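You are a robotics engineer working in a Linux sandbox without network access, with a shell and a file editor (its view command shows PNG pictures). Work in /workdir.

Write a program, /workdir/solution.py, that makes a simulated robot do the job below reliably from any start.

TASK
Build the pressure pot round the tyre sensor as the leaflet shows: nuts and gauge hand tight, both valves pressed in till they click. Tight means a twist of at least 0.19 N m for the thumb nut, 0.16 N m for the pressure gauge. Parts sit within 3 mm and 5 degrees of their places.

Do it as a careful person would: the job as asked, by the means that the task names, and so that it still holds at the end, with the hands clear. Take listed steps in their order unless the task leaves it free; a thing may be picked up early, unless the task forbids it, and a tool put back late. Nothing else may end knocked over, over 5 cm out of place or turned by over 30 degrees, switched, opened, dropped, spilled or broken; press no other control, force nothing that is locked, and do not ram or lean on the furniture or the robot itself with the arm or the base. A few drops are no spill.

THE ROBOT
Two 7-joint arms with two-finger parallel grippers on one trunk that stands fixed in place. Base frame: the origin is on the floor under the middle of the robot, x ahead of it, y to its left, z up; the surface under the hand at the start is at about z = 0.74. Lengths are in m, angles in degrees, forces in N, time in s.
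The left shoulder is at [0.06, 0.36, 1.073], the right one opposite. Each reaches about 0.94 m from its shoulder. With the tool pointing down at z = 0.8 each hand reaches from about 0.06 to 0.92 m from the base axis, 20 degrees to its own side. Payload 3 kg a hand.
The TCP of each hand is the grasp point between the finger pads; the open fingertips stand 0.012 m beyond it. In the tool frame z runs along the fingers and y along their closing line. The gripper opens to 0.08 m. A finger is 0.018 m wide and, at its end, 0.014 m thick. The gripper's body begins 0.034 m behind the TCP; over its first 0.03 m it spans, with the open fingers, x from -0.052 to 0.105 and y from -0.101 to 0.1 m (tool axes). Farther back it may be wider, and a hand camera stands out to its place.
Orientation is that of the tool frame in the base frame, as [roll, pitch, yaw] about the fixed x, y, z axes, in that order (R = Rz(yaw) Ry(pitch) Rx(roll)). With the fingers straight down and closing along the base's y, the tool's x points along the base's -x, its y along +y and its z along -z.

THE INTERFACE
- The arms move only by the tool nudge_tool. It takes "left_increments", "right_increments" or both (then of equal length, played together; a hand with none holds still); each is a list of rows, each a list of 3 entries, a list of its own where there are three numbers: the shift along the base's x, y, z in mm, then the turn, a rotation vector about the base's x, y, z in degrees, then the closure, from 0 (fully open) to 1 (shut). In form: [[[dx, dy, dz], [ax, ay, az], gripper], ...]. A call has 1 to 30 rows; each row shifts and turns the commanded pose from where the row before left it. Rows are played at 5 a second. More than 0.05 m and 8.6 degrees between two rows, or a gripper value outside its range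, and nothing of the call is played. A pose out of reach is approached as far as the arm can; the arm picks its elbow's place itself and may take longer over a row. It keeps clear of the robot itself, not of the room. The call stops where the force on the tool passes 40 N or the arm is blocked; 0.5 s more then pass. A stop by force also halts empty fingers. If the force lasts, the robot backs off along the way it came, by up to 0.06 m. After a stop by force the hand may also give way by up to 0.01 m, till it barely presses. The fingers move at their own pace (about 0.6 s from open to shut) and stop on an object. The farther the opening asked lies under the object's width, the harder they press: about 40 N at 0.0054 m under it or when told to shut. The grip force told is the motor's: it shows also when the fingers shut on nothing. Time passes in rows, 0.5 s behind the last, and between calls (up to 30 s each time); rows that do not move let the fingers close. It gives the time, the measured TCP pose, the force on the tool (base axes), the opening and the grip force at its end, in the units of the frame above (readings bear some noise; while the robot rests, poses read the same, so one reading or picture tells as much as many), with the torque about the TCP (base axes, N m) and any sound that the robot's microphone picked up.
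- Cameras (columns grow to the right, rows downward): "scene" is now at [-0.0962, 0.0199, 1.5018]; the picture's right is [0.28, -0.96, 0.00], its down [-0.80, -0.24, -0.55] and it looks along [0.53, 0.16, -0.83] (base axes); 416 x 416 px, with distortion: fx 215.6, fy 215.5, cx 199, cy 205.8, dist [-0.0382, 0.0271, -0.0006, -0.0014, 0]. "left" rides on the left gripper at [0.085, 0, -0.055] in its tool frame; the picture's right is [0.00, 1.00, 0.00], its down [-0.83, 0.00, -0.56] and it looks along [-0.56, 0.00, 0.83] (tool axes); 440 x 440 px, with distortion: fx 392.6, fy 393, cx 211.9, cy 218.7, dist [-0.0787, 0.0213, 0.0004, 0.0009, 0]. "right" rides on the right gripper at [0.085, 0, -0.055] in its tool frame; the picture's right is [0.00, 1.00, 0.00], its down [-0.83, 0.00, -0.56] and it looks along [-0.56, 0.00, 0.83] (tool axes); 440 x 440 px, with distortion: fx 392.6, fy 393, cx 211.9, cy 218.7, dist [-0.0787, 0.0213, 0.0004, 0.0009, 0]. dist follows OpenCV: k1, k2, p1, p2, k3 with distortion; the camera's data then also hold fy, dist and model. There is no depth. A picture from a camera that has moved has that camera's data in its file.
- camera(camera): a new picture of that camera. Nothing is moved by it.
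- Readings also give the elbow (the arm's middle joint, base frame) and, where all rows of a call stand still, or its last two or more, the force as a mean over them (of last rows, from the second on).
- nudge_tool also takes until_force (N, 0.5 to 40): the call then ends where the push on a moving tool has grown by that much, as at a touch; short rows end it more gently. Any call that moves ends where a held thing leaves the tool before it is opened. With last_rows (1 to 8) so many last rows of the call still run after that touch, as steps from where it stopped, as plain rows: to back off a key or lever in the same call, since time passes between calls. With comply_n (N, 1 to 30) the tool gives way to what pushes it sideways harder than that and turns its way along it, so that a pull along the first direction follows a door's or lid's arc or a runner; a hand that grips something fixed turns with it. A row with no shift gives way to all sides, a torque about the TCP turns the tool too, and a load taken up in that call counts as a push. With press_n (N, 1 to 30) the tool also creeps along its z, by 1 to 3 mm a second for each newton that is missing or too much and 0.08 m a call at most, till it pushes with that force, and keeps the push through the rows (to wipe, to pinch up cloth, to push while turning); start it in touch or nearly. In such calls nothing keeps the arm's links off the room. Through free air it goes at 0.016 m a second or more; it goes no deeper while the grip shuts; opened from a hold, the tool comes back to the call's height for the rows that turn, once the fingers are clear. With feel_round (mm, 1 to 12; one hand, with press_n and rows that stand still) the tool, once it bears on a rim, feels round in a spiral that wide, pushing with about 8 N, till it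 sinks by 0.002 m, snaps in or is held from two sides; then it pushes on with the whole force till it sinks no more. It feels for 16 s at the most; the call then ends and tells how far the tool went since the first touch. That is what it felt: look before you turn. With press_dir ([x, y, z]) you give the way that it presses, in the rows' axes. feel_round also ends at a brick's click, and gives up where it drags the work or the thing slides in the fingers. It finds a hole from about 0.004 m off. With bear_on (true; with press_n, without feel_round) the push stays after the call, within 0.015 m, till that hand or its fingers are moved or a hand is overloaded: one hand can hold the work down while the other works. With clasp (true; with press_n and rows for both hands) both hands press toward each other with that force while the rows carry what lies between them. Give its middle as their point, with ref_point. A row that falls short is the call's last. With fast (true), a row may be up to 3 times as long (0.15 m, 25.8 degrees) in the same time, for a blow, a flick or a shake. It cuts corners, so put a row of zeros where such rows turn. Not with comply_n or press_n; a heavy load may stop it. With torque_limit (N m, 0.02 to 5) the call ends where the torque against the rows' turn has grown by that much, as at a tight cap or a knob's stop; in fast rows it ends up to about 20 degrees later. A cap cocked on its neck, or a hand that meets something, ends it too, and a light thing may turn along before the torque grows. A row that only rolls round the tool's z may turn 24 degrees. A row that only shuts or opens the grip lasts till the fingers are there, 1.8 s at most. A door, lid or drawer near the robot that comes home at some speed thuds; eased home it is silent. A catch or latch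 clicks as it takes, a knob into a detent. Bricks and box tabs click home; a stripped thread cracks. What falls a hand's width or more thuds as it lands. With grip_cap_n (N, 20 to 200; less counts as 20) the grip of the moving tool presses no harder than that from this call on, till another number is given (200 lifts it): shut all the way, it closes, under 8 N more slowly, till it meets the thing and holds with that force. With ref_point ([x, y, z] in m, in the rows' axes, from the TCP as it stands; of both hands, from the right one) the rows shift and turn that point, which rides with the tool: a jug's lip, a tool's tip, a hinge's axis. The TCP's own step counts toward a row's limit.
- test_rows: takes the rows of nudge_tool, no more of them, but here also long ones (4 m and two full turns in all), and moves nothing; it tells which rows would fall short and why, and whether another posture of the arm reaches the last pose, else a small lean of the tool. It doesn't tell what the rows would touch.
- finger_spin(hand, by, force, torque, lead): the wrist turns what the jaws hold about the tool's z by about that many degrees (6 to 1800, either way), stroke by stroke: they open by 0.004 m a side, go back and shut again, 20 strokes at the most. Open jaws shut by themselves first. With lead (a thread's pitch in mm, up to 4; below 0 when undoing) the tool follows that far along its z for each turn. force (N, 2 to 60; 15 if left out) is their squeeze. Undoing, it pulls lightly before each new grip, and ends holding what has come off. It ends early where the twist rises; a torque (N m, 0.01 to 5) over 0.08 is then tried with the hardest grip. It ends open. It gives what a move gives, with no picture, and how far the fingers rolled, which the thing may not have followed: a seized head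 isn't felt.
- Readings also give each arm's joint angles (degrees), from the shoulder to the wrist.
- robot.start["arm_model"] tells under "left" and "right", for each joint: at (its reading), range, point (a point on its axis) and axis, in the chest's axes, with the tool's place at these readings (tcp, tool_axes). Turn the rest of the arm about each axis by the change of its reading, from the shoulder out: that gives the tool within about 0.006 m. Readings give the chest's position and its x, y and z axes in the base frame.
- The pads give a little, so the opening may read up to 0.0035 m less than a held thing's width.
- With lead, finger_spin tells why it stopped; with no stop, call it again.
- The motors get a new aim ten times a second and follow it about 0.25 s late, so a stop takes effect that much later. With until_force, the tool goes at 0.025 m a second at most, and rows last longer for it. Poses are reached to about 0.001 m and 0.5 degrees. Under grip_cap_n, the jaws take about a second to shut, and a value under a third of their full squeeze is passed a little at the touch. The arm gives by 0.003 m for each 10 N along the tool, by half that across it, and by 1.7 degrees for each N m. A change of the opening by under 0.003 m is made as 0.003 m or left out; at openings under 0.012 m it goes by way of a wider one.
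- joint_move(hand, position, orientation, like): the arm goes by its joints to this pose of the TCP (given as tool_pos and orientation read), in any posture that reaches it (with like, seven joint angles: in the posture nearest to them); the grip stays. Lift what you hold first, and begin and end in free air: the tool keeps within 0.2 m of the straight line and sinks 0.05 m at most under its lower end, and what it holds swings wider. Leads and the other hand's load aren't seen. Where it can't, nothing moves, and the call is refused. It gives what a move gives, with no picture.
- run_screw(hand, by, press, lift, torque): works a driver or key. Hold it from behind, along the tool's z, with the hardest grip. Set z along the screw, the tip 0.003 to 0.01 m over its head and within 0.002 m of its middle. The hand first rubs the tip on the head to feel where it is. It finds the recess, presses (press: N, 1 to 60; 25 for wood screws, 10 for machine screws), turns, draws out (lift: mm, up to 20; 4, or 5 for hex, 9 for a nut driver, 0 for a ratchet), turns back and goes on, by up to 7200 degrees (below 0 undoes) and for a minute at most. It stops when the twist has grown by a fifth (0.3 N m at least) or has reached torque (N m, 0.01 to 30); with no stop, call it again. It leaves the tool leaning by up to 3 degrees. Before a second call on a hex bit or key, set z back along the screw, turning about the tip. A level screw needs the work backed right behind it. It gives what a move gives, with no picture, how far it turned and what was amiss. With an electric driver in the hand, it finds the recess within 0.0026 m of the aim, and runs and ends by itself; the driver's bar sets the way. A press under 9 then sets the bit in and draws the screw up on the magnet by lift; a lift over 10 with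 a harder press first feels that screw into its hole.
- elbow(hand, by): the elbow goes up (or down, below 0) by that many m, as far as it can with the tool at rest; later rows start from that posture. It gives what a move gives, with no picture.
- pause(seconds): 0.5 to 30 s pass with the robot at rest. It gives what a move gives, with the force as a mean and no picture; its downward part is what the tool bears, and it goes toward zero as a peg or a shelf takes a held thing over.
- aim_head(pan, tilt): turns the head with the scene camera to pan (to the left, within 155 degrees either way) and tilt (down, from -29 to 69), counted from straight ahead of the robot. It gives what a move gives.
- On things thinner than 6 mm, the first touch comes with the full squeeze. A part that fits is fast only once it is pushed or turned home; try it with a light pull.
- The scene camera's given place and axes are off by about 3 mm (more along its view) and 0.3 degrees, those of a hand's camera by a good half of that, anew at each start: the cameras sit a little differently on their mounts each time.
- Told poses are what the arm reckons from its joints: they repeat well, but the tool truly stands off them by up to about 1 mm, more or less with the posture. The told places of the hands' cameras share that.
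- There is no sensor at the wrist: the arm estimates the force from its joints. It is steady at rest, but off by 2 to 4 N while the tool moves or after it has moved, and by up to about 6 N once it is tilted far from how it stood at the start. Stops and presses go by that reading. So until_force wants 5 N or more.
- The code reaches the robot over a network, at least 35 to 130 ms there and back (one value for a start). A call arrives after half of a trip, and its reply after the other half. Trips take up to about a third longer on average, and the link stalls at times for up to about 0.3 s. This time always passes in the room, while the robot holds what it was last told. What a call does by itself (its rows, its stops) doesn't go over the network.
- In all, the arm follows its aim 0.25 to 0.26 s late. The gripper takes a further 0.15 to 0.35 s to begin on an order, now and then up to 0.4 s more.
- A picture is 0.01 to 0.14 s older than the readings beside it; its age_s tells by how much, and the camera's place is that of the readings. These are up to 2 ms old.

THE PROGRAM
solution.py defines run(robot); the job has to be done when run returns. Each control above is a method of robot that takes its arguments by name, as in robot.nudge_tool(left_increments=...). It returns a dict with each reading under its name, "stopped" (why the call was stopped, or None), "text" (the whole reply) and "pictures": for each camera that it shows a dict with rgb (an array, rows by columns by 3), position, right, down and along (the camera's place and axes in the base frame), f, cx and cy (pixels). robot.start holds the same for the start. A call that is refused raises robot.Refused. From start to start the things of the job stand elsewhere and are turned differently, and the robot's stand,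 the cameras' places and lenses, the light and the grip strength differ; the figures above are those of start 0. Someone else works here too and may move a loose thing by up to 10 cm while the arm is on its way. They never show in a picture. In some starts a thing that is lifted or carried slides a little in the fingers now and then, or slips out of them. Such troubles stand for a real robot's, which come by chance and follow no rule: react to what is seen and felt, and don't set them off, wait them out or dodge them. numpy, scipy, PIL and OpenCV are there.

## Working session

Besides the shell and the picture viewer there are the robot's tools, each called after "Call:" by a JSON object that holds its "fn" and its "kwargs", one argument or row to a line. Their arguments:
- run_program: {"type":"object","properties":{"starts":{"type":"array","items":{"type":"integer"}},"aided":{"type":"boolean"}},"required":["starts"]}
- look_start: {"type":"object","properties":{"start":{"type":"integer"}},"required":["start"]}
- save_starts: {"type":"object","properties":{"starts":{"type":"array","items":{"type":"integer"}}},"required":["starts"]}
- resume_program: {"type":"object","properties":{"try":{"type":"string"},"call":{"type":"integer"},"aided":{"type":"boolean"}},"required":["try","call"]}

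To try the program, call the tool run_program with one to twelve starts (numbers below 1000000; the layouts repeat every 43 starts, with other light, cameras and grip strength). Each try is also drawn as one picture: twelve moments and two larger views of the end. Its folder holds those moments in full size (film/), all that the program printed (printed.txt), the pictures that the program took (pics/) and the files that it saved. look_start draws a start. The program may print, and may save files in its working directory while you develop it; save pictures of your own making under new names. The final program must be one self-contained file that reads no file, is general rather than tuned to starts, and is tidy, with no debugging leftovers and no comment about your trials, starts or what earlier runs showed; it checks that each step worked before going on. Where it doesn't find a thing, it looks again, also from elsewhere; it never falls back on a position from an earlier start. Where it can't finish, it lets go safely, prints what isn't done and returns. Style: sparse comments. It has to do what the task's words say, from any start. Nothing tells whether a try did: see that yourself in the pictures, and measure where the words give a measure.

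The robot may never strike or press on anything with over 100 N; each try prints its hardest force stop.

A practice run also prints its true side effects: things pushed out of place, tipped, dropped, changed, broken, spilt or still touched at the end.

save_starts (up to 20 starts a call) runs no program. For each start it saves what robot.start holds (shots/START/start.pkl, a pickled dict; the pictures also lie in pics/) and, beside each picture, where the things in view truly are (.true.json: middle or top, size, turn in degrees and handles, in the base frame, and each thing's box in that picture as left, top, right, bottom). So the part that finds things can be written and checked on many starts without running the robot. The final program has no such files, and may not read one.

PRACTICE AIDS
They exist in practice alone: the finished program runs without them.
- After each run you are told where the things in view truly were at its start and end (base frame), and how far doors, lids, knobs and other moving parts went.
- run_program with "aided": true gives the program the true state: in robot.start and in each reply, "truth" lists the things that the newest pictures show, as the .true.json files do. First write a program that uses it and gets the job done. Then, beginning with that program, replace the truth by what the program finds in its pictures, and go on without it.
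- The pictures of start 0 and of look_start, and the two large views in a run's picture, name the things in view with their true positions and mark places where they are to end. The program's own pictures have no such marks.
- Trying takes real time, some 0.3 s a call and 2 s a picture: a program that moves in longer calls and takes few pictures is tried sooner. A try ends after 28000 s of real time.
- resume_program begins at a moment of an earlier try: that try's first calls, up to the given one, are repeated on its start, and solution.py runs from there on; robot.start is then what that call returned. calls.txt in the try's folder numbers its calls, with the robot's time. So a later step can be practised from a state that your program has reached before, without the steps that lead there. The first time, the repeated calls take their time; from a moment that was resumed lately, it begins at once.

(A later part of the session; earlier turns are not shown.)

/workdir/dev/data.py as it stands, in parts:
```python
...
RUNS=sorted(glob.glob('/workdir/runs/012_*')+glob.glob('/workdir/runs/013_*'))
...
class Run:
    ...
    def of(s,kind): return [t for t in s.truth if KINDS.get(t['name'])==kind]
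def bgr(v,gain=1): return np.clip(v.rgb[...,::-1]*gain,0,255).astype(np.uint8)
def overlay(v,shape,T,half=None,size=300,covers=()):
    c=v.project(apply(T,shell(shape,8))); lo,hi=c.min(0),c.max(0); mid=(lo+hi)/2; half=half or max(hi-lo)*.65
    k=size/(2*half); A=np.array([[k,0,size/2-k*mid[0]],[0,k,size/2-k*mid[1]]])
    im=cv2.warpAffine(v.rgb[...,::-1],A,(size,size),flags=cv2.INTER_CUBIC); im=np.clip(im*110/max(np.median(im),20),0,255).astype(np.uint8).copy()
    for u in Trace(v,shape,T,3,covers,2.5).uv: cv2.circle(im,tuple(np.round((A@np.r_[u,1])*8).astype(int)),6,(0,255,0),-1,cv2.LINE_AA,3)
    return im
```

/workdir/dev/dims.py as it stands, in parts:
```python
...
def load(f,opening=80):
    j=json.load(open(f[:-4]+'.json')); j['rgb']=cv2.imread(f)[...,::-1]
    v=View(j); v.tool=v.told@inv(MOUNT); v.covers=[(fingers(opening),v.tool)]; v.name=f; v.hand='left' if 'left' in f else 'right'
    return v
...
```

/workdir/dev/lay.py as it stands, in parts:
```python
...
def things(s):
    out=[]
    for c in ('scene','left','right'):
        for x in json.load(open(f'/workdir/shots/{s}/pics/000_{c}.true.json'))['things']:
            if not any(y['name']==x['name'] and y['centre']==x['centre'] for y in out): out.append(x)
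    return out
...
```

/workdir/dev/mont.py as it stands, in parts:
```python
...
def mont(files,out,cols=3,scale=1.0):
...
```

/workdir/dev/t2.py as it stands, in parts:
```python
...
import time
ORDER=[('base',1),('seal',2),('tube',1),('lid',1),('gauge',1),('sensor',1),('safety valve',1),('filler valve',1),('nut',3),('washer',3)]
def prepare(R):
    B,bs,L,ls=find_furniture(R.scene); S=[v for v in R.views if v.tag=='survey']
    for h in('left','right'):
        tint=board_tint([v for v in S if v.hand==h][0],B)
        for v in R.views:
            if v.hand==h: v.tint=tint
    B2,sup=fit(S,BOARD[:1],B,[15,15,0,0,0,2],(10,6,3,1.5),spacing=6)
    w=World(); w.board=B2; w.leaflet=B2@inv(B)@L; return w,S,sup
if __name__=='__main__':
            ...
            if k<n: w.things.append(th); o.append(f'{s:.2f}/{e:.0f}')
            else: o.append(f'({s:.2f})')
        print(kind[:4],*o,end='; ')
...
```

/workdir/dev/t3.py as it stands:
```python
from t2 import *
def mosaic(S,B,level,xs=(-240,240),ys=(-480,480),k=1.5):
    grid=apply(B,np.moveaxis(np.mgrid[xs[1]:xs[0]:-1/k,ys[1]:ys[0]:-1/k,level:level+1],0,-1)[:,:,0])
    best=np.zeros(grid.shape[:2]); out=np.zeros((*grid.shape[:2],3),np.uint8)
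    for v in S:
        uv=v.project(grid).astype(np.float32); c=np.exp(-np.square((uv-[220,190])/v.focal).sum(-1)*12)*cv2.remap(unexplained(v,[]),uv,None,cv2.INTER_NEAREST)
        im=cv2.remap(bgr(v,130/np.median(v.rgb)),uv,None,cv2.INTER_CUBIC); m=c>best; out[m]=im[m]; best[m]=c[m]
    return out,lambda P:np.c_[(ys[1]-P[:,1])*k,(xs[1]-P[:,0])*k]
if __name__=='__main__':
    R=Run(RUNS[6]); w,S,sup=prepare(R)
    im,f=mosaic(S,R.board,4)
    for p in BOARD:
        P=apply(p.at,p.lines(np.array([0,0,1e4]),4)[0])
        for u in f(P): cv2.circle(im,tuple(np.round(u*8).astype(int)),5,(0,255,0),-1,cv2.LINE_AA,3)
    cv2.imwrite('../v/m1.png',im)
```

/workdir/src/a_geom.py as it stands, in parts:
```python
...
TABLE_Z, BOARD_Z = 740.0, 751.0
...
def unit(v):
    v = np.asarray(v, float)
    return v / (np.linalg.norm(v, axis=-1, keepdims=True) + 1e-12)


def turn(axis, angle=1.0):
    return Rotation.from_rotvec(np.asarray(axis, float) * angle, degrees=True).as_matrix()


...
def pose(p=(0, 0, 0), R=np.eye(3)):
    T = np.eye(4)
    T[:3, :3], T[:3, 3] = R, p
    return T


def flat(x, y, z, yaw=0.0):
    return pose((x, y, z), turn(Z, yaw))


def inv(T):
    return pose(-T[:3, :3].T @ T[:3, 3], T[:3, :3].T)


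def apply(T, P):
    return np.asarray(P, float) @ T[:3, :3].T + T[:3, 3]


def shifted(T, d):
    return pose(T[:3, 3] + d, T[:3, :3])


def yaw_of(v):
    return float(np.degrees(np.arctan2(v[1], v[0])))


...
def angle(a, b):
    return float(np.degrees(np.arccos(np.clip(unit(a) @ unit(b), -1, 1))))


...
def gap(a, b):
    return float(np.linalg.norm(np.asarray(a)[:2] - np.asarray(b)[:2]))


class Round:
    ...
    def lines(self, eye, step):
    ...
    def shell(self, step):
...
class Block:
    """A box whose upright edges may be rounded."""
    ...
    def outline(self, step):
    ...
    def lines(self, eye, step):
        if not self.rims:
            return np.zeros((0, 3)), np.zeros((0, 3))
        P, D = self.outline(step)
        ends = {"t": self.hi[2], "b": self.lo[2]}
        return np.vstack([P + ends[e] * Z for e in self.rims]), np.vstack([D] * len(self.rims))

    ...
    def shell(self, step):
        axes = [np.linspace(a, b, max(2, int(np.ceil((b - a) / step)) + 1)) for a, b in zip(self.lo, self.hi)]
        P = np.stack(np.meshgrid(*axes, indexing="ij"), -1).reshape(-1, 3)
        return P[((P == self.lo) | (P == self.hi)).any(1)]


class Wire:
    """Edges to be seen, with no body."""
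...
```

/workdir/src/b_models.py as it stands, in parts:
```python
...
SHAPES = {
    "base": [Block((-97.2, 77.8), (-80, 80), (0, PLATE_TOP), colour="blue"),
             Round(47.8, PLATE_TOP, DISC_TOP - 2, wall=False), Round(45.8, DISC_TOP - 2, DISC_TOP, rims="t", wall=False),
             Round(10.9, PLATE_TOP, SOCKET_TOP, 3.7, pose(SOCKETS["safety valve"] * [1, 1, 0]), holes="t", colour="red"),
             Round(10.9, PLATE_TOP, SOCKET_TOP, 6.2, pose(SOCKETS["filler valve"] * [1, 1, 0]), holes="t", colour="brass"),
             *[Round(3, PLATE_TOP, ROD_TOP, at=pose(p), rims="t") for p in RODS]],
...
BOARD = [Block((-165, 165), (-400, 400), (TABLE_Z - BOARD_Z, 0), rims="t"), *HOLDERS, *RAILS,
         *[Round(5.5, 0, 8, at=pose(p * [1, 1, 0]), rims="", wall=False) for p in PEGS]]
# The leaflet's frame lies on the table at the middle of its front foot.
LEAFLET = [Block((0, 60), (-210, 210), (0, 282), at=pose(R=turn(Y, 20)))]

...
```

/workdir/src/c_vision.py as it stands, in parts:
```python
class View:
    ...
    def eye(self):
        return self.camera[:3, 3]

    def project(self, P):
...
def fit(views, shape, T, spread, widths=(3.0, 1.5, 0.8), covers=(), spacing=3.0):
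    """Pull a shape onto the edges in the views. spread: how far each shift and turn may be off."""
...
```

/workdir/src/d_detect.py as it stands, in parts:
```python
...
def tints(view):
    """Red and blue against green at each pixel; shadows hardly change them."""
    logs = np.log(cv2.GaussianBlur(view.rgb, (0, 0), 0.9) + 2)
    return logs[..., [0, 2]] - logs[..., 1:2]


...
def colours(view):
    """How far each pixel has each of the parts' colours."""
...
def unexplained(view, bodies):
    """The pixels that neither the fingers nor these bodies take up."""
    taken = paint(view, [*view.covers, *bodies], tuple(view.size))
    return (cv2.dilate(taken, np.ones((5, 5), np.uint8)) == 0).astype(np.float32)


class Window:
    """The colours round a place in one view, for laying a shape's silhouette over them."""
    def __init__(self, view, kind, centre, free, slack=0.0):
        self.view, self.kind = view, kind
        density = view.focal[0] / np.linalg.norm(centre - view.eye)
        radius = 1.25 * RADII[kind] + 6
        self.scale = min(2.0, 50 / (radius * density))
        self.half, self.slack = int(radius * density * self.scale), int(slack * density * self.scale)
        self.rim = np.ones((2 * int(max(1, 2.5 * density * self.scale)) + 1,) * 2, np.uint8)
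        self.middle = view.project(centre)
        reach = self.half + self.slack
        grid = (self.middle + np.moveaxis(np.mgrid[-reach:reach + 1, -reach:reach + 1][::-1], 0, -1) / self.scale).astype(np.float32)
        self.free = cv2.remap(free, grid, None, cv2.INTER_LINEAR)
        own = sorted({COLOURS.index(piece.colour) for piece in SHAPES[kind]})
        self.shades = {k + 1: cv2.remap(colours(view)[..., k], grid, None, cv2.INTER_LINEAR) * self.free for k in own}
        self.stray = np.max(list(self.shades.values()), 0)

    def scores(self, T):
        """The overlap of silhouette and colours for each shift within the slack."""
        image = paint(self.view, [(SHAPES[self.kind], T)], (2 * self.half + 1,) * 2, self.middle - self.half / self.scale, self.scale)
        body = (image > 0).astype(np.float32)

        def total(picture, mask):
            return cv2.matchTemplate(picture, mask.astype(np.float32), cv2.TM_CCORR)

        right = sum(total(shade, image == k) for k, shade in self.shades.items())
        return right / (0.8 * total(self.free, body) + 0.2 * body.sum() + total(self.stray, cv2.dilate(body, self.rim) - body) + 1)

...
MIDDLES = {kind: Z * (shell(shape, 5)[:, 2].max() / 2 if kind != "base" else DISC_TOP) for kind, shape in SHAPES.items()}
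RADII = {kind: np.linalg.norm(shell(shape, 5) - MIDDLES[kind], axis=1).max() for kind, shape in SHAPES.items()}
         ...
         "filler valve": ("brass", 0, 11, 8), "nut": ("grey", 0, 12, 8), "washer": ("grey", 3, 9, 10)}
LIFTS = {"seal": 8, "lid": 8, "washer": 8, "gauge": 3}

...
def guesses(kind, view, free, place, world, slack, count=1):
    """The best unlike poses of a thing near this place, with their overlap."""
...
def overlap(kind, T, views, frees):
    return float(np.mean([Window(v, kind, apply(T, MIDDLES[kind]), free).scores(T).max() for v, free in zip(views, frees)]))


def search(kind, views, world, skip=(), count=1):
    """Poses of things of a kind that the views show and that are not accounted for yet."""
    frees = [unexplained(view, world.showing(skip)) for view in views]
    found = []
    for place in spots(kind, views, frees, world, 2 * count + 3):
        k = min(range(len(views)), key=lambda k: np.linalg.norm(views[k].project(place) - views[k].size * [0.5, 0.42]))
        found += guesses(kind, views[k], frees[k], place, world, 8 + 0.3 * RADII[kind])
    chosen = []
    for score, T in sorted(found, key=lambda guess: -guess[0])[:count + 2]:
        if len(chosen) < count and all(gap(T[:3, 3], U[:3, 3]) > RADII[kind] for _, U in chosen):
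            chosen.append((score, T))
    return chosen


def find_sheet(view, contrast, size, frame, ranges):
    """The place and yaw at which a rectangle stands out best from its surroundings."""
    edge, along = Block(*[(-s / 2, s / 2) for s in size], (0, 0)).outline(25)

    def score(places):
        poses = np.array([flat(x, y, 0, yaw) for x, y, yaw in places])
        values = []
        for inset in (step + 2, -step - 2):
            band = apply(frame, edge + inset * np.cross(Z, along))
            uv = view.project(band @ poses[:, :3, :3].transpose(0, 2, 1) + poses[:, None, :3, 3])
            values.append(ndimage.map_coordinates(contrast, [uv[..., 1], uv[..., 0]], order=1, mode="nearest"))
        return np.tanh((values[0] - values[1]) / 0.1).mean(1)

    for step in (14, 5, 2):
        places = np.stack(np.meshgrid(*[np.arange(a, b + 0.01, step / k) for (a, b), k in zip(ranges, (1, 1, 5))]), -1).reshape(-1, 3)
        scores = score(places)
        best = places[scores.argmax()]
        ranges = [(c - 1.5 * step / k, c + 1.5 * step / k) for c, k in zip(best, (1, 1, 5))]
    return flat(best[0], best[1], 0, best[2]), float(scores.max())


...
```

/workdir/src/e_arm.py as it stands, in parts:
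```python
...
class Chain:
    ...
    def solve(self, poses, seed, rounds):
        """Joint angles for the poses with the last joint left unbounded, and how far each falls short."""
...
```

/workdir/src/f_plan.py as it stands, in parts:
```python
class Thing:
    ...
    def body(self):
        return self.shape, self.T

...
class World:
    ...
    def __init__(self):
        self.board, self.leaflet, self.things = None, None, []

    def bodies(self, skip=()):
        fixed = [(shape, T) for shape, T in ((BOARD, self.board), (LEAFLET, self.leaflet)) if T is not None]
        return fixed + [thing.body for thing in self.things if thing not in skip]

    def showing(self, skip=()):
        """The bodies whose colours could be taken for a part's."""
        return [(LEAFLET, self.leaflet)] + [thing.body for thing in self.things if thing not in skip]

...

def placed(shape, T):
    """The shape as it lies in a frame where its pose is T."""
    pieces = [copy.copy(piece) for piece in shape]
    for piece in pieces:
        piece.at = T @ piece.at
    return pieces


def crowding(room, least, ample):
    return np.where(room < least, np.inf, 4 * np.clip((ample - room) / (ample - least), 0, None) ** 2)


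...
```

View /workdir/v/m1.png

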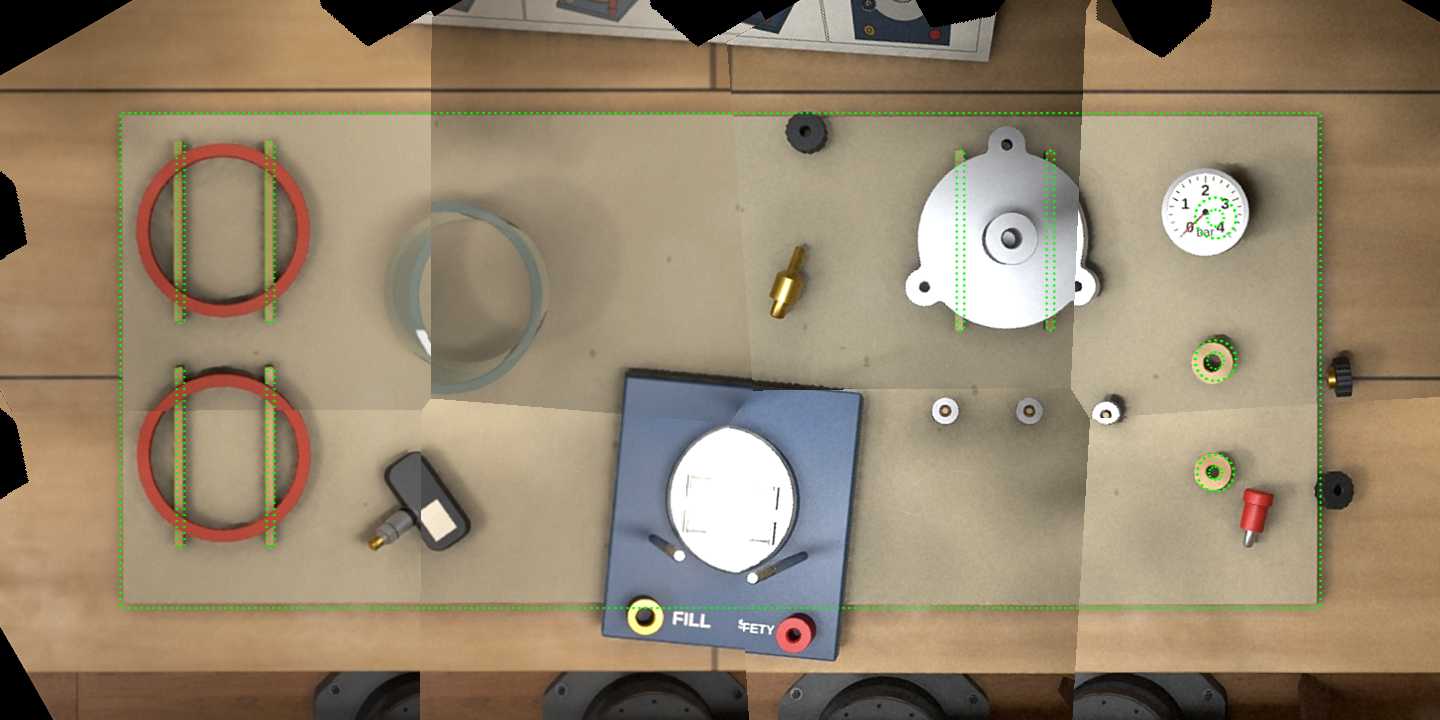

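```bash
cd /workdir; python3 - <<'E'
s=open('src/d_detect.py').read()
s=s.replace("(0.8 * total(self.free, body) + 0.2 * body.sum() +","(0.4 * total(self.free, body) + 0.6 * body.sum() +")
i=s.index("def find_sheet")
s=s[:i]+'''def paleness(view):
    """High for the board and the paper, low for wood."""
    return tints(view) @ np.float32([-1, 1])


def find_sheet(views, contrasts, size, frame, ranges, steps):
    """The place and yaw at which a rectangle stands out best from its surroundings."""
    edge, along = Block(*[(-s / 2, s / 2) for s in size], (0, 0)).outline(25)
    for step in steps:
        pitches = (step, step, step / 5)
        places = np.stack(np.meshgrid(*[np.arange(a, b + 0.01, d) for (a, b), d in zip(ranges, pitches)]), -1).reshape(-1, 3)
        turns = turn(np.outer(places[:, 2], Z)).transpose(0, 2, 1)
        bands = [apply(frame, edge + inset * np.cross(Z, along)) @ turns + places[:, None] * [1, 1, 0] for inset in (step + 2, -step - 2)]
        total, count = 0, 0
        for view, contrast in zip(views, contrasts):
            inner, outer = (ndimage.map_coordinates(contrast, np.moveaxis(view.project(band), -1, 0)[::-1], order=1, cval=np.nan)
                            for band in bands)
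            total += np.nansum(np.tanh((inner - outer) / 0.1), 1)
            count += np.isfinite(inner - outer).sum(1)
        scores = total / np.maximum(count, len(edge) / 2)
        best = places[scores.argmax()]
        ranges = [(c - 1.5 * d, c + 1.5 * d) for c, d in zip(best, pitches)]
    return flat(best[0], best[1], 0, best[2]), float(scores.max())


def find_furniture(view):
    """The board and the leaflet in the head's picture, and how well the worse of them shows."""
    pale = paleness(view)
    board, board_score = find_sheet([view], [pale], (330, 800), pose(BOARD_Z * Z), [(350, 850), (-250, 400), (-14, 14)], (14, 5, 2))
    x, y, _ = board[:3, 3]
    face = pose(TABLE_Z * Z, turn(Y, -70)) @ pose((141, 0, 0))
    leaflet, leaflet_score = find_sheet([view], [pale + 0.3 * np.log(view.light + 2)], (282, 420), face,
                                        [(x + 150, x + 380), (y - 200, y + 200), (-17, 17)], (14, 5, 2))
    return shifted(board, BOARD_Z * Z), shifted(leaflet, TABLE_Z * Z), min(board_score, leaflet_score)


def refine_board(views, board):
    ranges = [(c - d, c + d) for c, d in zip((*board[:2, 3], yaw_of(board[:3, 0])), (24, 24, 3))]
    contrasts = [np.where(unexplained(view, []) > 0, paleness(view), np.nan) for view in views]
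    rough, _ = find_sheet(views, contrasts, (330, 800), pose(BOARD_Z * Z), ranges, (6, 2))
    return fit(views, BOARD, shifted(rough, BOARD_Z * Z), [3, 3, 0, 0, 0, 0.5], (3, 1.5), spacing=5)[0]
'''
open('src/d_detect.py','w').write(s)
s=open('src/b_models.py').read()
s=s.replace("LEAFLET = [Block((0, 60), (-210, 210), (0, 282), at=pose(R=turn(Y, 20)))]","LEAFLET = [Block((-8, 100), (-222, 222), (0, 290), at=pose(R=turn(Y, 20)))]")
open('src/b_models.py','w').write(s)
s=open('dev/t2.py').read()
s=s.replace("B,bs,L,ls=find","B,L,ls=find").replace("B2,sup=fit(S,BOARD[:1],B,[15,15,0,0,0,2],(10,6,3,1.5),spacing=6)","B2=refine_board(S,B); sup=0")
s=s.replace("else: o.append(f'({s:.2f})')","else: o.append(f'({s:.2f}'+(str(np.round(apply(inv(w.board),c)[:2]).astype(int)) if s>.62 else '')+')')")
open('dev/t2.py','w').write(s)
E
cd dev; python3 t2.py
```

```text
3 board [ 0.3 -0.1] -0.6 0 | base 0.84/1; seal 0.84/1 0.81/0 (0.20); tube 0.70/0; lid 0.96/8 (0.48); gaug 0.95/0 (0.83[-231   51]); sens 0.81/311 (0.81[-235   41]); safe 0.84/1 (0.64[-244 -396]); fill 0.82/9 (0.41); nut 0.88/1 0.86/1 0.80/204 (0.78[-260 -260]); wash 0.85/0 0.81/1 0.80/1 (0.61); 18.6
38 board [-0.7 -1.2] -0.1 0 | base 0.86/3; seal 0.84/2 0.84/2 (0.20); tube 0.63/2; lid 0.94/9 (0.61); gaug 0.95/1 (0.76[-238   31]); sens 0.80/116 (0.78[-246  -71]); safe 0.85/1 (0.44); fill 0.88/1 (0.35); nut 0.84/2 0.83/1 0.82/325 (0.81[158  64]); wash 0.85/1 0.85/2 0.83/1 (0.62); 17.1
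48 board [ 0.  -0.9] -0.2 0 | base 0.83/2; seal 0.84/2 0.83/2 (0.35); tube 0.69/1; lid 0.96/8 (0.27); gaug 0.95/1 (0.77[-232  257]); sens 0.79/19 (0.77[-247  248]); safe 0.82/2 (0.73[-255 -184]); fill 0.80/6 (0.28); nut 0.88/1 0.87/3 0.81/176 (0.79[-260  260]); wash 0.78/0 0.72/1 0.68/0 (0.60); 16.8
50 board [-0.9 -0.2] -0.0 0 | base 0.76/3; seal 0.84/1 0.83/0 (0.20); tube 0.65/1; lid 0.96/9 (0.65[-268  208]); gaug 0.91/1 (0.81[-236  -84]); sens 0.83/157 (0.82[-112  211]); safe 0.83/1 (0.41); fill 0.75/1 (0.18); nut 0.86/2 0.83/1 0.82/2 (0.80[-258 -151]); wash 0.84/1 0.80/1 0.80/1 (0.63[-264 -163]); 15.0
53 board [ 0.1 -1.4] 0.2 0 | base 0.81/2; seal 0.83/2 0.83/1 (0.38); tube 0.84/3; lid 0.96/9 (0.47); gaug 0.95/1 (0.75[-230  257]); sens 0.84/20 (0.78[-246  257]); safe 0.82/10 (0.72[-261 -183]); fill 0.86/1 (0.18); nut 0.88/2 0.88/2 0.79/95 (0.79[-223    9]); wash 0.85/1 0.80/0 0.78/1 (0.59); 20.1
54 board [ 0.2 -0.2] -0.1 0 | base 0.85/3; seal 0.84/1 0.83/1 (0.20); tube 0.71/1; lid 0.95/8 (0.41); gaug 0.96/2 (0.78[-239  232]); sens 0.79/123 (0.78[-149  139]); safe 0.80/1 (0.47); fill 0.81/1 (0.60); nut 0.86/1 0.77/478 0.76/586 (0.76[-218  -71]); wash 0.85/1 0.84/1 0.82/1 (0.61); 22.6
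56 board [0.7 0.6] -0.1 0 | base 0.85/2; seal 0.84/1 0.83/2 (0.19); tube 0.79/2; lid 0.96/8 (0.40); gaug 0.95/1 (0.79[-231  247]); sens 0.80/20 (0.79[-243  238]); safe 0.82/1 (0.55); fill 0.82/1 (0.38); nut 0.81/1 0.79/168 0.78/376 (0.78[-260  254]); wash 0.85/1 0.82/0 0.79/1 (0.61); 22.2
59 board [ 1.  -0.7] 0.3 0 | base 0.86/3; seal 0.84/1 0.83/1 (0.26); tube 0.78/1; lid 0.96/7 (0.36); gaug 0.96/2 (0.86[-239  218]); sens 0.83/145 (0.81[-251   73]); safe 0.84/1 (0.79[-220 -219]); fill 0.88/2 (0.40); nut 0.81/1 0.79/141 0.77/95 (0.77[-268   77]); wash 0.85/2 0.85/2 0.85/2 (0.64[-179   74]); 20.7
61 board [-0.7 -0.7] -0.2 0 | base 0.68/3; seal 0.82/1 0.80/1 (0.20); tube 0.52/2; lid 0.96/8 (0.58); gaug 0.95/1 (0.82[-230   23]); sens 0.83/262 (0.81[-248  -75]); safe 0.74/1 (0.47); fill 0.81/1 (0.19); nut 0.83/1 0.81/0 0.79/223 (0.79[-160  -40]); wash 0.86/0 0.85/1 0.80/1 (0.62[ -38 -413]); 22.2
65 board [-0.2 -0.7] -0.0 0 | base 0.86/1; seal 0.84/1 0.82/1 (0.20); tube 0.79/1; lid 0.95/8 (0.37); gaug 0.96/1 (0.80[-238  219]); sens 0.77/171 (0.76[-248   72]); safe 0.79/2 (0.61); fill 0.85/1 (0.50); nut 0.86/1 0.85/1 0.75/147 (0.75[-185   92]); wash 0.84/1 0.79/1 0.79/1 (0.64[ -24 -413]); 22.2
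76 board [-0.8 -0.4] -0.1 0 | base 0.83/2; seal 0.84/1 0.84/1 (0.30); tube 0.76/1; lid 0.95/9 (0.41); gaug 0.96/1 (0.86[-232  219]); sens 0.80/82 (0.79[-165  231]); safe 0.86/2 (0.72[-252 -385]); fill 0.82/1 (0.31); nut 0.86/2 0.83/3 0.81/2 (0.78[-188  230]); wash 0.86/2 0.83/2 0.77/1 (0.60); 22.5
80 board [-0.6  0.7] -0.1 0 | base 0.73/3; seal 0.84/2 0.81/2 (0.26); tube 0.73/2; lid 0.95/8 (0.27); gaug 0.93/1 (0.81[-237  214]); sens 0.77/103 (0.76[-250   61]); safe 0.80/1 (0.68[-221 -223]); fill 0.73/2 (0.33); nut 0.85/1 0.80/1 0.79/145 (0.76[-229   71]); wash 0.85/-1 0.83/-1 0.80/-1 (0.59); 21.4
83 board [-1.   0.4] 0.3 0 | base 0.81/1; seal 0.84/2 0.84/2 (0.22); tube 0.67/2; lid 0.96/9 (0.25); gaug 0.95/0 (0.81[-233  230]); sens 0.79/116 (0.77[-139  185]); safe 0.83/3 (0.46); fill 0.81/4 (0.52); nut 0.88/1 0.87/2 0.78/377 (0.78[-156  193]); wash 0.77/-1 0.77/-1 0.72/-1 (0.60); 22.3
84 board [-0.3 -0.3] 0.0 0 | base 0.83/0; seal 0.84/0 0.84/1 (0.20); tube 0.82/1; lid 0.97/8 (0.55); gaug 0.93/1 (0.79[-230  -81]); sens 0.80/156 (0.80[-246  242]); safe 0.82/2 (0.71[-265  -30]); fill 0.84/1 (0.20); nut 0.87/1 0.87/1 0.86/1 (0.80[-194   57]); wash 0.84/1 0.77/1 0.75/1 (0.64[-221  -88]); 20.4
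```

```bash
cd /workdir/dev; cat > t4.py <<'E'
from t3 import *
for r in RUNS:
    R=Run(r); S=[v for v in R.views if v.tag=='survey']
    im,f=mosaic(S,R.board,-11,xs=(-300,-166),ys=(-450,450),k=1)
    L=np.log(im.astype(float).mean(2)+5); g=np.median(L[2:]-L[:-2],1); k=g.argmin()
    print(R.start,-167-k,round(g[k],2),np.round(R.board[:2,3]),end=' | ')
E
python3 t4.py; python3 - <<'E'
import sys; sys.path.insert(0,'/workdir/dev')
from lay import *
o=[]
for s in range(43):
    t=things(s); b=[x for x in t if 'board' in x['name']]
    if not b: continue
    b=b[0]; a=np.radians(b['yaw']+90); R=np.array([[np.cos(a),-np.sin(a)],[np.sin(a),np.cos(a)]])
    for x in t:
        p=R.T@(np.array(x['centre'][:2])-b['centre'][:2])*1000
        if x['name']=='pot base': 
            yaw=np.radians(x['yaw']-b['yaw']); Rb=np.array([[np.cos(yaw),-np.sin(yaw)],[np.sin(yaw),np.cos(yaw)]])
            S=[p+Rb@[-68.5,y] for y in(-55.4,55.4)]
            if abs(p[0]+10)>3 or abs(yaw)>.02: print(s,'base',p.round(),round(np.degrees(yaw)),'sockets',np.round(S).tolist(),x['centre'])
E
```

```text
3 -212 -0.42 [613. 178.] | 38 -215 -0.44 [715.  40.] | 48 -212 -0.74 [563.  24.] | 50 -167 -0.12 [715.  30.] | 53 -214 -0.71 [614.  14.] | 54 -167 -0.06 [555. 117.] | 56 -213 -0.56 [615.  40.] | 59 -216 -0.36 [567. 143.] | 61 -167 -0.08 [664.  55.] | 65 -286 -0.88 [565. 140.] | 76 -215 -0.6 [565. 140.] | 80 -219 -1.27 [519. 150.] | 83 -219 -1.02 [518. 107.] | 84 -215 -0.41 [665.  40.] | 3 base [ 2. 10.] 175 sockets [[75.0, 59.0], [65.0, -51.0]] [0.615, 0.188, 0.804]
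4 base [-1. 18.] -14 sockets [[-81.0, -19.0], [-54.0, 88.0]] [0.664, 0.038, 0.804]
6 base [-90.   2.] 188 sockets [[-30.0, 66.0], [-14.0, -43.0]] [0.514, 0.152, 0.804]
7 base [-54.  28.] 0 sockets [[-122.0, -27.0], [-122.0, 83.0]] [0.661, 0.057, 0.804]
10 base [-94. -37.] -6 sockets [[-168.0, -85.0], [-156.0, 25.0]] [0.52, -0.023, 0.804]
13 base [-103.   -8.] -5 sockets [[-176.0, -57.0], [-166.0, 53.0]] [0.512, 0.032, 0.804]
24 base [-79.  11.] 169 sockets [[-1.0, 52.0], [-22.0, -56.0]] [0.492, 0.162, 0.804]
25 base [-106.   16.] 79 sockets [[-65.0, -62.0], [-173.0, -41.0]] [0.509, 0.056, 0.804]
30 base [-99.  13.] 78 sockets [[-59.0, -65.0], [-168.0, -42.0]] [0.564, 0.061, 0.804]
31 base [-95. -20.] 267 sockets [[-147.0, 51.0], [-36.0, 46.0]] [0.42, 0.07, 0.804]
```

```bash
cd /workdir; python3 - <<'E'
s=open('src/d_detect.py').read()
s=s.replace("radius = 1.25 * RADII[kind] + 6","radius = 1.2 * RADII[kind] + 9")
s=s.replace("self.rim = np.ones((2 * int(max(1, 2.5 * density * self.scale)) + 1,) * 2, np.uint8)","self.rim = cv2.getStructuringElement(cv2.MORPH_ELLIPSE, (2 * int(6 * density * self.scale) + 1,) * 2)")
open('src/d_detect.py','w').write(s)
s=open('src/b_models.py').read()
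s=s.replace("# The leaflet's frame","FLOOR = [Block((x, x + 50), (y, y + 100), (-12, -11)) for x in range(-466, -216, 50) for y in range(-700, 700, 100)]\n# The leaflet's frame")
open('src/b_models.py','w').write(s)
s=open('src/f_plan.py').read()
s=s.replace("return [(LEAFLET, self.leaflet)] + [","return [(LEAFLET, self.leaflet), (FLOOR, self.board)] + [")
open('src/f_plan.py','w').write(s)
s=open('dev/t2.py').read()
s=s.replace("if s>.62","if s>.5").replace("for r in RUNS:","for r in RUNS[int(sys.argv[1])::2]:")
open('dev/t2.py','w').write(s)
E
cd dev; export OMP_NUM_THREADS=1; python3 t2.py 0 > /tmp/a & python3 t2.py 1 >/tmp/b; wait; cat /tmp/a /tmp/b
```

```text
3 board [ 0.3 -0.1] -0.6 0 | base 0.83/1; seal 0.83/1 0.81/0 (0.19); tube 0.70/0; lid 0.96/8 (0.27); gaug 0.95/0 (0.56[-135  171]); sens 0.77/18 (0.21); safe 0.84/1; fill 0.82/3 (0.40); nut 0.88/1 0.85/1 0.64/1 (0.56[ -33 -263]); wash 0.85/0 0.81/1 0.80/1 (0.25); 21.6
48 board [ 0.  -0.9] -0.2 0 | base 0.83/1; seal 0.84/2 0.83/2 (0.19); tube 0.69/1; lid 0.96/8 (0.26); gaug 0.93/1 (0.59[-79 175]); sens 0.79/19 (0.24); safe 0.81/2; fill 0.78/0; nut 0.88/1 0.87/3 0.65/77 (0.63[ -34 -262]); wash 0.78/0 0.72/1 0.43/143 (0.23); 15.8
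53 board [ 0.1 -1.4] 0.2 0 | base 0.81/2; seal 0.83/2 0.83/1 (0.19); tube 0.84/3; lid 0.96/9 (0.27); gaug 0.95/1 (0.61[93 50]); sens 0.83/20 (0.22); safe 0.79/1; fill 0.86/1 (0.18); nut 0.88/2 0.88/2 0.57/82 (0.56[ -37 -148]); wash 0.85/1 0.78/1 0.38/314 (0.16); 13.2
56 board [0.7 0.6] -0.1 0 | base 0.85/2; seal 0.84/1 0.83/2 (0.18); tube 0.79/2; lid 0.95/9 (0.25); gaug 0.95/1 (0.57[-99 205]); sens 0.79/20 (0.18); safe 0.82/1; fill 0.82/1 (0.27); nut 0.81/1 0.71/1 0.60/2 (0.55[ -33 -263]); wash 0.85/1 0.82/0 0.79/1 (0.29); 14.5
61 board [-0.7 -0.7] -0.2 0 | base 0.69/3; seal 0.82/1 0.80/1 (0.19); tube 0.53/2; lid 0.96/8 (0.28); gaug 0.95/1 (0.57[-166  -35]); sens 0.67/20 (0.22); safe 0.74/1; fill 0.81/1; nut 0.83/1 0.81/0 0.72/0 (0.57[ -33 -263]); wash 0.86/0 0.85/1 0.80/1 (0.22); 12.7
76 board [-0.8 -0.4] -0.1 0 | base 0.82/1; seal 0.85/1 0.83/1 (0.19); tube 0.76/1; lid 0.95/9 (0.24); gaug 0.94/1 (0.59[-154  235]); sens 0.79/16 (0.30); safe 0.86/2; fill 0.81/1; nut 0.86/2 0.83/3 0.81/2 (0.54[ -33 -261]); wash 0.86/2 0.83/2 0.77/1 (0.24); 16.1
83 board [-1.   0.4] 0.3 0 | base 0.82/1; seal 0.84/2 0.83/2 (0.19); tube 0.67/2; lid 0.96/9 (0.24); gaug 0.95/0 (0.56[-137  175]); sens 0.77/19 (0.20); safe 0.80/3; fill 0.81/3 (0.35); nut 0.87/1 0.86/2 0.62/146 (0.60[-179 -132]); wash 0.77/-1 0.77/-1 0.40/-1 (0.25); 17.1
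38 board [-0.7 -1.2] -0.1 0 | base 0.85/1; seal 0.84/2 0.84/2 (0.19); tube 0.63/2; lid 0.94/9 (0.23); gaug 0.95/1 (0.44); sens 0.56/20 (0.21); safe 0.85/1; fill 0.86/1; nut 0.83/1 0.83/2 0.81/3 (0.52[ -36 -263]); wash 0.85/1 0.85/2 0.83/1 (0.37); 15.9
50 board [-0.9 -0.2] -0.0 0 | base 0.77/3; seal 0.84/1 0.84/0 (0.19); tube 0.65/1; lid 0.96/9 (0.29); gaug 0.90/0 (0.59[-114  219]); sens 0.82/17 (0.30); safe 0.83/1; fill 0.75/0; nut 0.85/2 0.83/1 0.82/2 (0.56[ -36 -262]); wash 0.84/1 0.80/1 0.80/1 (0.22); 13.4
54 board [ 0.2 -0.2] -0.1 0 | base 0.85/0; seal 0.84/1 0.84/1 (0.19); tube 0.71/1; lid 0.95/8 (0.25); gaug 0.95/1 (0.56[-142  131]); sens 0.78/19 (0.19); safe 0.80/1; fill 0.80/1 (0.26); nut 0.85/1 0.63/583 0.62/2 (0.57[-207   82]); wash 0.85/1 0.84/1 0.82/1 (0.60[-179 -357]); 17.5
59 board [ 1.  -0.7] 0.3 0 | base 0.86/1; seal 0.84/1 0.83/1 (0.19); tube 0.78/1; lid 0.97/7 (0.24); gaug 0.95/2 (0.58[-113  228]); sens 0.77/17 (0.19); safe 0.82/0; fill 0.88/2 (0.39); nut 0.81/1 0.73/1 0.58/1 (0.53[ -32 -262]); wash 0.85/2 0.85/2 0.85/2 (0.21); 13.7
65 board [-0.2 -0.7] -0.0 0 | base 0.88/1; seal 0.84/1 0.82/1 (0.19); tube 0.78/1; lid 0.95/8 (0.24); gaug 0.95/1 (0.54[-161   81]); sens 0.65/17 (0.19); safe 0.80/2; fill 0.84/1; nut 0.86/0 0.85/1 0.66/2 (0.55[ -33 -262]); wash 0.84/1 0.79/1 0.79/1 (0.19); 13.1
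80 board [-0.6  0.7] -0.1 0 | base 0.75/3; seal 0.83/2 0.81/1 (0.19); tube 0.73/2; lid 0.96/7 (0.24); gaug 0.92/1 (0.55[-146  155]); sens 0.75/19 (0.36); safe 0.80/1; fill 0.73/2 (0.33); nut 0.85/1 0.78/1 0.60/90 (0.57[-182 -364]); wash 0.85/-1 0.83/-1 0.80/-1 (0.49); 18.0
84 board [-0.3 -0.3] 0.0 0 | base 0.83/0; seal 0.85/0 0.84/1 (0.19); tube 0.82/1; lid 0.97/8 (0.24); gaug 0.92/0 (0.53[-171   74]); sens 0.65/20 (0.26); safe 0.82/2; fill 0.83/1; nut 0.87/1 0.87/1 0.86/1 (0.62[ -33 -262]); wash 0.84/1 0.77/1 0.75/1 (0.23); 15.2
```

```bash
cd /workdir/dev; cat > t5.py <<'E'
from t2 import *
ims=[]
def shade(v):
    return np.clip(colours(v)@np.array([[255,255,255],[0,0,255],[0,200,255],[255,60,0],[160,200,0]],np.float32),0,255)
def crop(im,v,p,half=28,size=150):
    c=v.project(p); k=size/(2*half*v.focal[0]/np.linalg.norm(p-v.eye)); return cv2.warpAffine(im,np.array([[k,0,size/2-k*c[0]],[0,k,size/2-k*c[1]]]),(size,size),flags=cv2.INTER_CUBIC).clip(0,255).astype(np.uint8)
if __name__=='__main__':
  for r in RUNS:
    R=Run(r); w,S,_=prepare(R)
    P=[np.array(t['centre'])*1000 for t in R.of('nut') if t['tilt']>10]
    if R.start==54: P.append(apply(R.board,[-207,82,0]))
    for p in P:
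        v=min(S,key=lambda v:np.linalg.norm(v.project(p)-[220,185])); ims+=[crop(bgr(v,130/np.median(v.rgb)),v,p),crop(shade(v)*(.5+.5*unexplained(v,w.showing()))[...,None]+40*(1-unexplained(v,w.showing()))[...,None],v,p)]
  mont(ims,'../v/m1.png',8)
E
python3 t5.py && echo ok
```

```text
ok
```

View /workdir/v/m1.png

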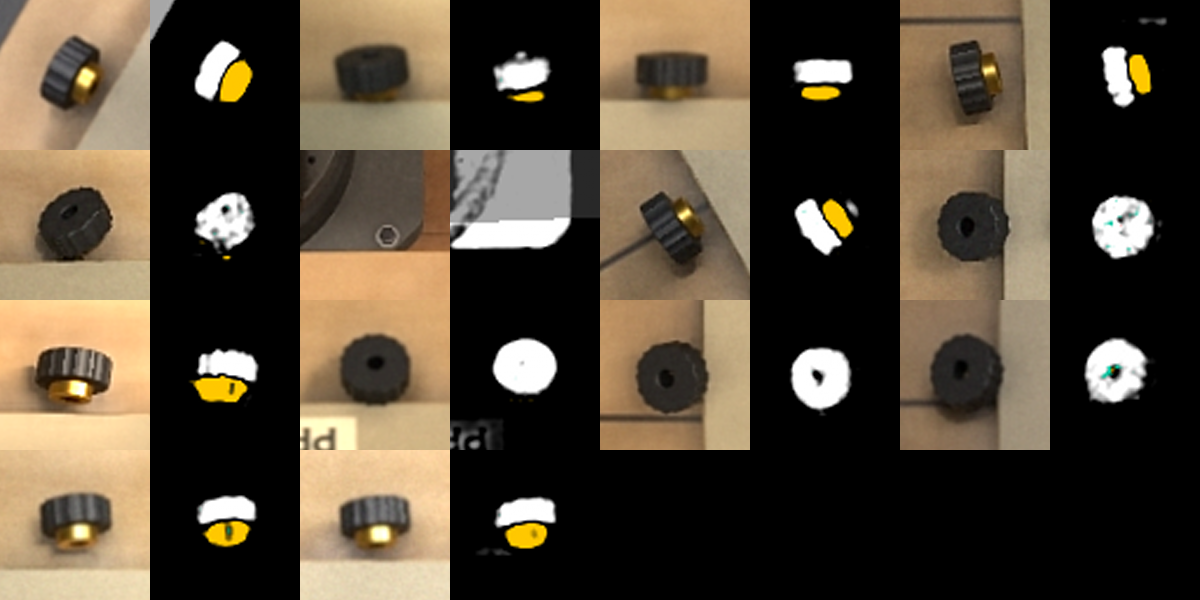

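```bash
cd /workdir; python3 - <<'E'
s=open('src/d_detect.py').read()
s=s.replace('''def find_sheet(views, contrasts, size, frame, ranges, steps):
    """The place and yaw at which a rectangle stands out best from its surroundings."""
    edge, along = Block(*[(-s / 2, s / 2) for s in size], (0, 0)).outline(25)
''','''def rectangle(depth, width):
    return Block((-depth / 2, depth / 2), (-width / 2, width / 2), (0, 0)).outline(25)


def find_sheet(views, contrasts, outline, frame, ranges, steps):
    """The place and yaw at which an outline stands out best from its surroundings."""
    edge, along = outline
''')
s=s.replace("[pale], (330, 800), pose(BOARD_Z * Z), [(350, 850), (-250, 400), (-14, 14)], (14, 5, 2))","[pale], rectangle(330, 800), pose(BOARD_Z * Z),\n                                    [(350, 850), (-250, 400), (-14, 14)], (14, 5, 2))")
s=s.replace("(282, 420), face,","rectangle(282, 420), face,")
s=s.replace("contrasts, (330, 800), pose","contrasts, rectangle(330, 800), pose")
s+='''

def find_brink(views, board):
    """The table's front edge, with the dark floor beyond it."""
    x, y, _ = apply(board, [-165, 0, 0])
    line = Wire([[0, 450, 0], [0, -450, 0]]).lines(None, 20)
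    contrasts = [np.where(unexplained(view, []) > 0, 0.15 * np.log(view.light + 2), np.nan) for view in views]
    brink, score = find_sheet(views, contrasts, line, pose(TABLE_Z * Z), [(x - 150, x - 20), (y, y), (-10, 10)], (6, 2))
    return shifted(brink, TABLE_Z * Z) if score > 0.25 else flat(x - 130, y, TABLE_Z)
'''
s=s.replace('''def search(kind''','''def centred(kind, T, views, frees):
    """The pose shifted so that the silhouette lies on its colours in every view."""
    centre = apply(T, MIDDLES[kind])
    H, g = 0.02 * np.eye(3), 0.02 * centre
    for view, free in zip(views, frees):
        score, there = Window(view, kind, centre, free, 8).best(T)
        ray = unit(apply(there, MIDDLES[kind]) - view.eye)
        across = (np.eye(3) - np.outer(ray, ray)) * score ** 2
        H, g = H + across, g + across @ view.eye
    return shifted(T, np.linalg.solve(H, g) - centre)


def refit(kind, T, views, spread, covers=(), widths=(3.0, 1.5, 0.8)):
    """Fit a kind of thing to the edges, turning it about its middle."""
    middle = pose(MIDDLES[kind])
    found, share = fit(views, placed(SHAPES[kind], inv(middle)), T @ middle, spread, widths, covers, 2.0)
    return found @ inv(middle), share


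def locate(kind, views, place, world, skip, slack):
    """The pose of a thing near this place, with how well its colours and its edges bear it out."""
    frees = [unexplained(view, world.showing(skip)) for view in views]
    tilt = TILTS.get(kind, 0.3)
    found = []
    for _, T in guesses(kind, views[0], frees[0], place, world, slack, 5 if tilt > 10 else 1):
        T, share = refit(kind, centred(kind, T, views, frees), views, [2, 2, 2, tilt, tilt, max(tilt, 4)], world.bodies(skip), (4, 3, 2, 1.2, 0.8))
        found.append((T, overlap(kind, T, views, frees), share))
    return max(found, key=lambda fitted: fitted[1] + fitted[2])


def search(kind''')
s=s.replace('LIFTS = {','TILTS = {"safety valve": 12, "filler valve": 12, "nut": 12, "sensor": 10, "gauge": 2, "seal": 2, "washer": 1, "lid": 1}\nLIFTS = {')
open('src/d_detect.py','w').write(s)
s=open('src/b_models.py').read()
s=s.replace("FLOOR = [Block((x, x + 50), (y, y + 100), (-12, -11)) for x in range(-466, -216, 50) for y in range(-700, 700, 100)]","FLOOR = [Block((x, x + 100), (y, y + 200), (-1, 0)) for x in (-299, -199, -99) for y in range(-700, 700, 200)]")
open('src/b_models.py','w').write(s)
s=open('src/f_plan.py').read()
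s=s.replace("(FLOOR, self.board)","(FLOOR, self.brink)").replace("self.board, self.leaflet, self.things = None, None, []","self.board, self.leaflet, self.brink, self.things = None, None, None, []")
i=s.index("def placed("); j=s.index("def crowding")
blk=s[i:j]; s=s[:i]+s[j:]
open('src/f_plan.py','w').write(s)
open('src/a_geom.py','a').write("\n\n"+blk.rstrip()+"\n")
s=open('dev/t2.py').read()
s=s.replace("w.leaflet=B2@inv(B)@L;","w.leaflet=B2@inv(B)@L; w.brink=find_brink(S,B2);").replace("('nut',3),('washer',3)","('washer',3),('nut',3)")
open('dev/t2.py','w').write(s)
E
cd dev; cat > t6.py <<'E'
from t2 import *
def survey(R):
    f=R.dir+'/world.pkl'; w,S,_=prepare(R)
    if not os.path.exists(f):
        for kind,n in ORDER: w.things+=[Thing(kind,T) for s,T in search(kind,S,w,count=n)]
        pickle.dump([(t.kind,t.T) for t in w.things],open(f,'wb'))
    w.things=[Thing(*a) for a in pickle.load(open(f,'rb'))]; return w,S
def closeups(R,th):
    return [v for v in R.views if v.tag==th.kind and np.linalg.norm(v.project(th.centre)-v.centre)<70]
if __name__=='__main__':
  for r in RUNS[int(sys.argv[1])::2]:
    R=Run(r); w,S=survey(R); b=inv(w.board)@w.brink; out=[]
    for th in w.things:
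        V=closeups(R,th)
        if not V: continue
        t0=time.time(); T,ov,sh=locate(th.kind,V[:2],th.centre,w,[th],10+.2*RADII[th.kind]); th.T=T
        tr=min(R.of(th.kind),key=lambda t:gap(np.array(t['centre'])*1000,th.centre))
        out.append((R.start,th.kind,T,ov,sh,tr,[v.file for v in V],time.time()-t0))
    pickle.dump(out,open(R.dir+'/located.pkl','wb'))
    print(R.start,'brink',b[0,3].round(),round(yaw_of(b[:3,0]),1),flush=True)
E
export OMP_NUM_THREADS=1; rm -f ../runs/*/world.pkl; time (python3 t6.py 0 > /tmp/a & python3 t6.py 1 >/tmp/b; wait); cat /tmp/a /tmp/b | tr '\n' ';'
cat > t7.py <<'E'
from data import *
A=[a for r in RUNS for a in pickle.load(open(r+'/located.pkl','rb'))]
for kind in SHAPES:
    L=[a for a in A if a[1]==kind]
    if not L: continue
    P=shell(SHAPES[kind],3); mid=(P.min(0)+P.max(0))/2
    E=np.array([np.r_[apply(a[2],mid)-np.array(a[5]['centre'])*1000,angle(a[2][:3,2],Z)-a[5]['tilt'],a[3],a[4],a[7]] for a in L])
    print(kind,len(L),'med',np.round(np.median(E,0),2),'std',np.round(E.std(0)[:4],2),'min',np.round(E[:,4:6].min(0),2))
    for a,e in zip(L,E):
        if np.linalg.norm((e-np.median(E,0))[:3])>2 or abs(e[3])>4: print('    ',a[0],np.round(e,2),a[5]['tilt'])
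E
python3 t7.py
```

```text
3 brink -212.0 0.4;48 brink -212.0 0.0;53 brink -214.0 -0.4;56 brink -214.0 -0.1;61 brink -212.0 -0.6;76 brink -214.0 -0.1;83 brink -218.0 -0.1;38 brink -214.0 -0.1;50 brink -214.0 -0.8;54 brink -204.0 -2.1;59 brink -216.0 -0.1;65 brink -214.0 -0.2;80 brink -218.0 -0.1;84 brink -214.0 0.2;base 14 med [ 0.16 -0.1  -0.07  0.29  0.84  0.69  0.94] std [0.99 0.74 0.3  0.16] min [0.74 0.57]
     61 [-1.87 -0.92 -0.36  0.74  0.74  0.6   0.89] 0
safety valve 12 med [-0.59 -0.04 -1.15  0.07  0.85  0.61  1.39] std [0.4  0.49 0.38 0.75] min [0.78 0.54]
filler valve 14 med [ 0.08  0.27 -1.15 -0.15  0.88  0.66  1.2 ] std [0.67 0.6  0.55 0.79] min [0.8  0.54]
sensor 14 med [ 0.04  0.17 -0.7   0.39  0.68  0.71  0.45] std [0.65 0.77 0.47 0.23] min [0.61 0.65]
seal 28 med [-0.48  0.51 -0.4   2.92  0.88  0.75  0.18] std [0.62 1.03 0.45 1.1 ] min [0.86 0.69]
     38 [-0.48 -1.57 -0.46  2.8   0.87  0.75  0.18] 0
     53 [ 0.32 -2.04  0.38  1.76  0.87  0.69  0.25] 0
     53 [ 0.42 -1.86 -0.41  2.68  0.88  0.69  0.18] 0
     54 [-0.21  0.25 -0.03  4.01  0.88  0.82  0.18] 0
     59 [-0.95  0.48 -0.7   4.44  0.89  0.74  0.18] 0
     59 [-0.98  1.17 -0.71  4.2   0.88  0.75  0.19] 0
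     65 [-0.53  1.09 -0.19  4.36  0.89  0.75  0.18] 0
     65 [-0.72  1.01 -0.52  4.61  0.89  0.74  0.18] 0
     83 [-1.22  1.19 -0.22  4.14  0.89  0.79  0.17] 0
     83 [-1.75  0.46 -0.54  4.22  0.89  0.78  0.16] 0
tube 14 med [ 0.01  0.08 -0.39  0.11  0.73  0.57  0.35] std [0.7  0.82 0.41 0.06] min [0.57 0.39]
     53 [ 0.63 -1.83  0.2   0.23  0.76  0.52  0.38] 0
lid 14 med [ 0.05 -0.25 -1.28  0.52  0.87  0.64  0.41] std [0.69 0.69 0.41 0.17] min [0.66 0.47]
nut 39 med [-0.27  0.15 -0.22  1.52  0.66  0.56  1.47] std [ 0.98  0.88  2.05 12.55] min [0.27 0.26]
     3 [ 0.72 -0.65  0.39 40.14  0.6   0.38  1.43] 0
     3 [ 1.13  0.04 -1.96  0.76  0.4   0.56  1.63] 90
     50 [-0.83 -1.05 -0.55 42.41  0.71  0.32  1.54] 0
     53 [-0.93 -2.07  7.06 32.76  0.7   0.26  1.79] 0
     56 [-0.09  0.21  0.81 16.11  0.7   0.43  1.47] 24
     59 [-4.69  0.16 -0.05 32.8   0.62  0.32  1.53] 22
     61 [ 0.67 -3.45 -0.3  25.55  0.48  0.38  1.36] 22
     65 [ 0.74  0.19  3.07 19.79  0.69  0.35  1.41] 0
     65 [-1.64 -1.3   0.27 23.14  0.47  0.28  1.38] 23
     80 [ 0.   -0.52  9.09  4.17  0.66  0.31  1.38] 0
     83 [-1.21  0.37  0.07  6.02  0.77  0.54  1.31] 0
     84 [-0.38  0.23  3.68 33.54  0.69  0.38  1.39] 0
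gauge 14 med [-0.08 -0.26 -0.35  0.53  0.71  0.75  0.23] std [0.61 0.53 0.61 1.07] min [0.62 0.53]
     80 [ 0.81 -0.91  0.79  4.37  0.82  0.53  0.23] 0
real	2m27.262s
user	4m33.855s
sys	0m2.426s
```

```bash
cd /workdir/dev; cat > t8.py <<'E'
from t6 import *
from t5 import shade,crop
ims=[]
want=eval(sys.argv[2]); kind=sys.argv[1]
for r in RUNS:
    s=int(r.split('start')[-1])
    if s not in want: continue
    R=Run(r); w,S=survey(R)
    for a in pickle.load(open(r+'/located.pkl','rb')):
        if a[1]==kind and (abs(angle(a[2][:3,2],Z)-a[5]['tilt'])>4 or a[3]<.5 or len(sys.argv)>3):
            for v in [v for v in R.views if v.file in a[6]][:2]:
                ims+=[overlay(v,SHAPES[kind],a[2],size=220),crop(shade(v),v,apply(a[2],MIDDLES[kind]),RADII[kind]*1.3,220)]
mont(ims[:32],'../v/m1.png',8,.85)
E
python3 t8.py nut "[3,50,53,56,59,61,65]" && echo ok
```

```text
ok
```

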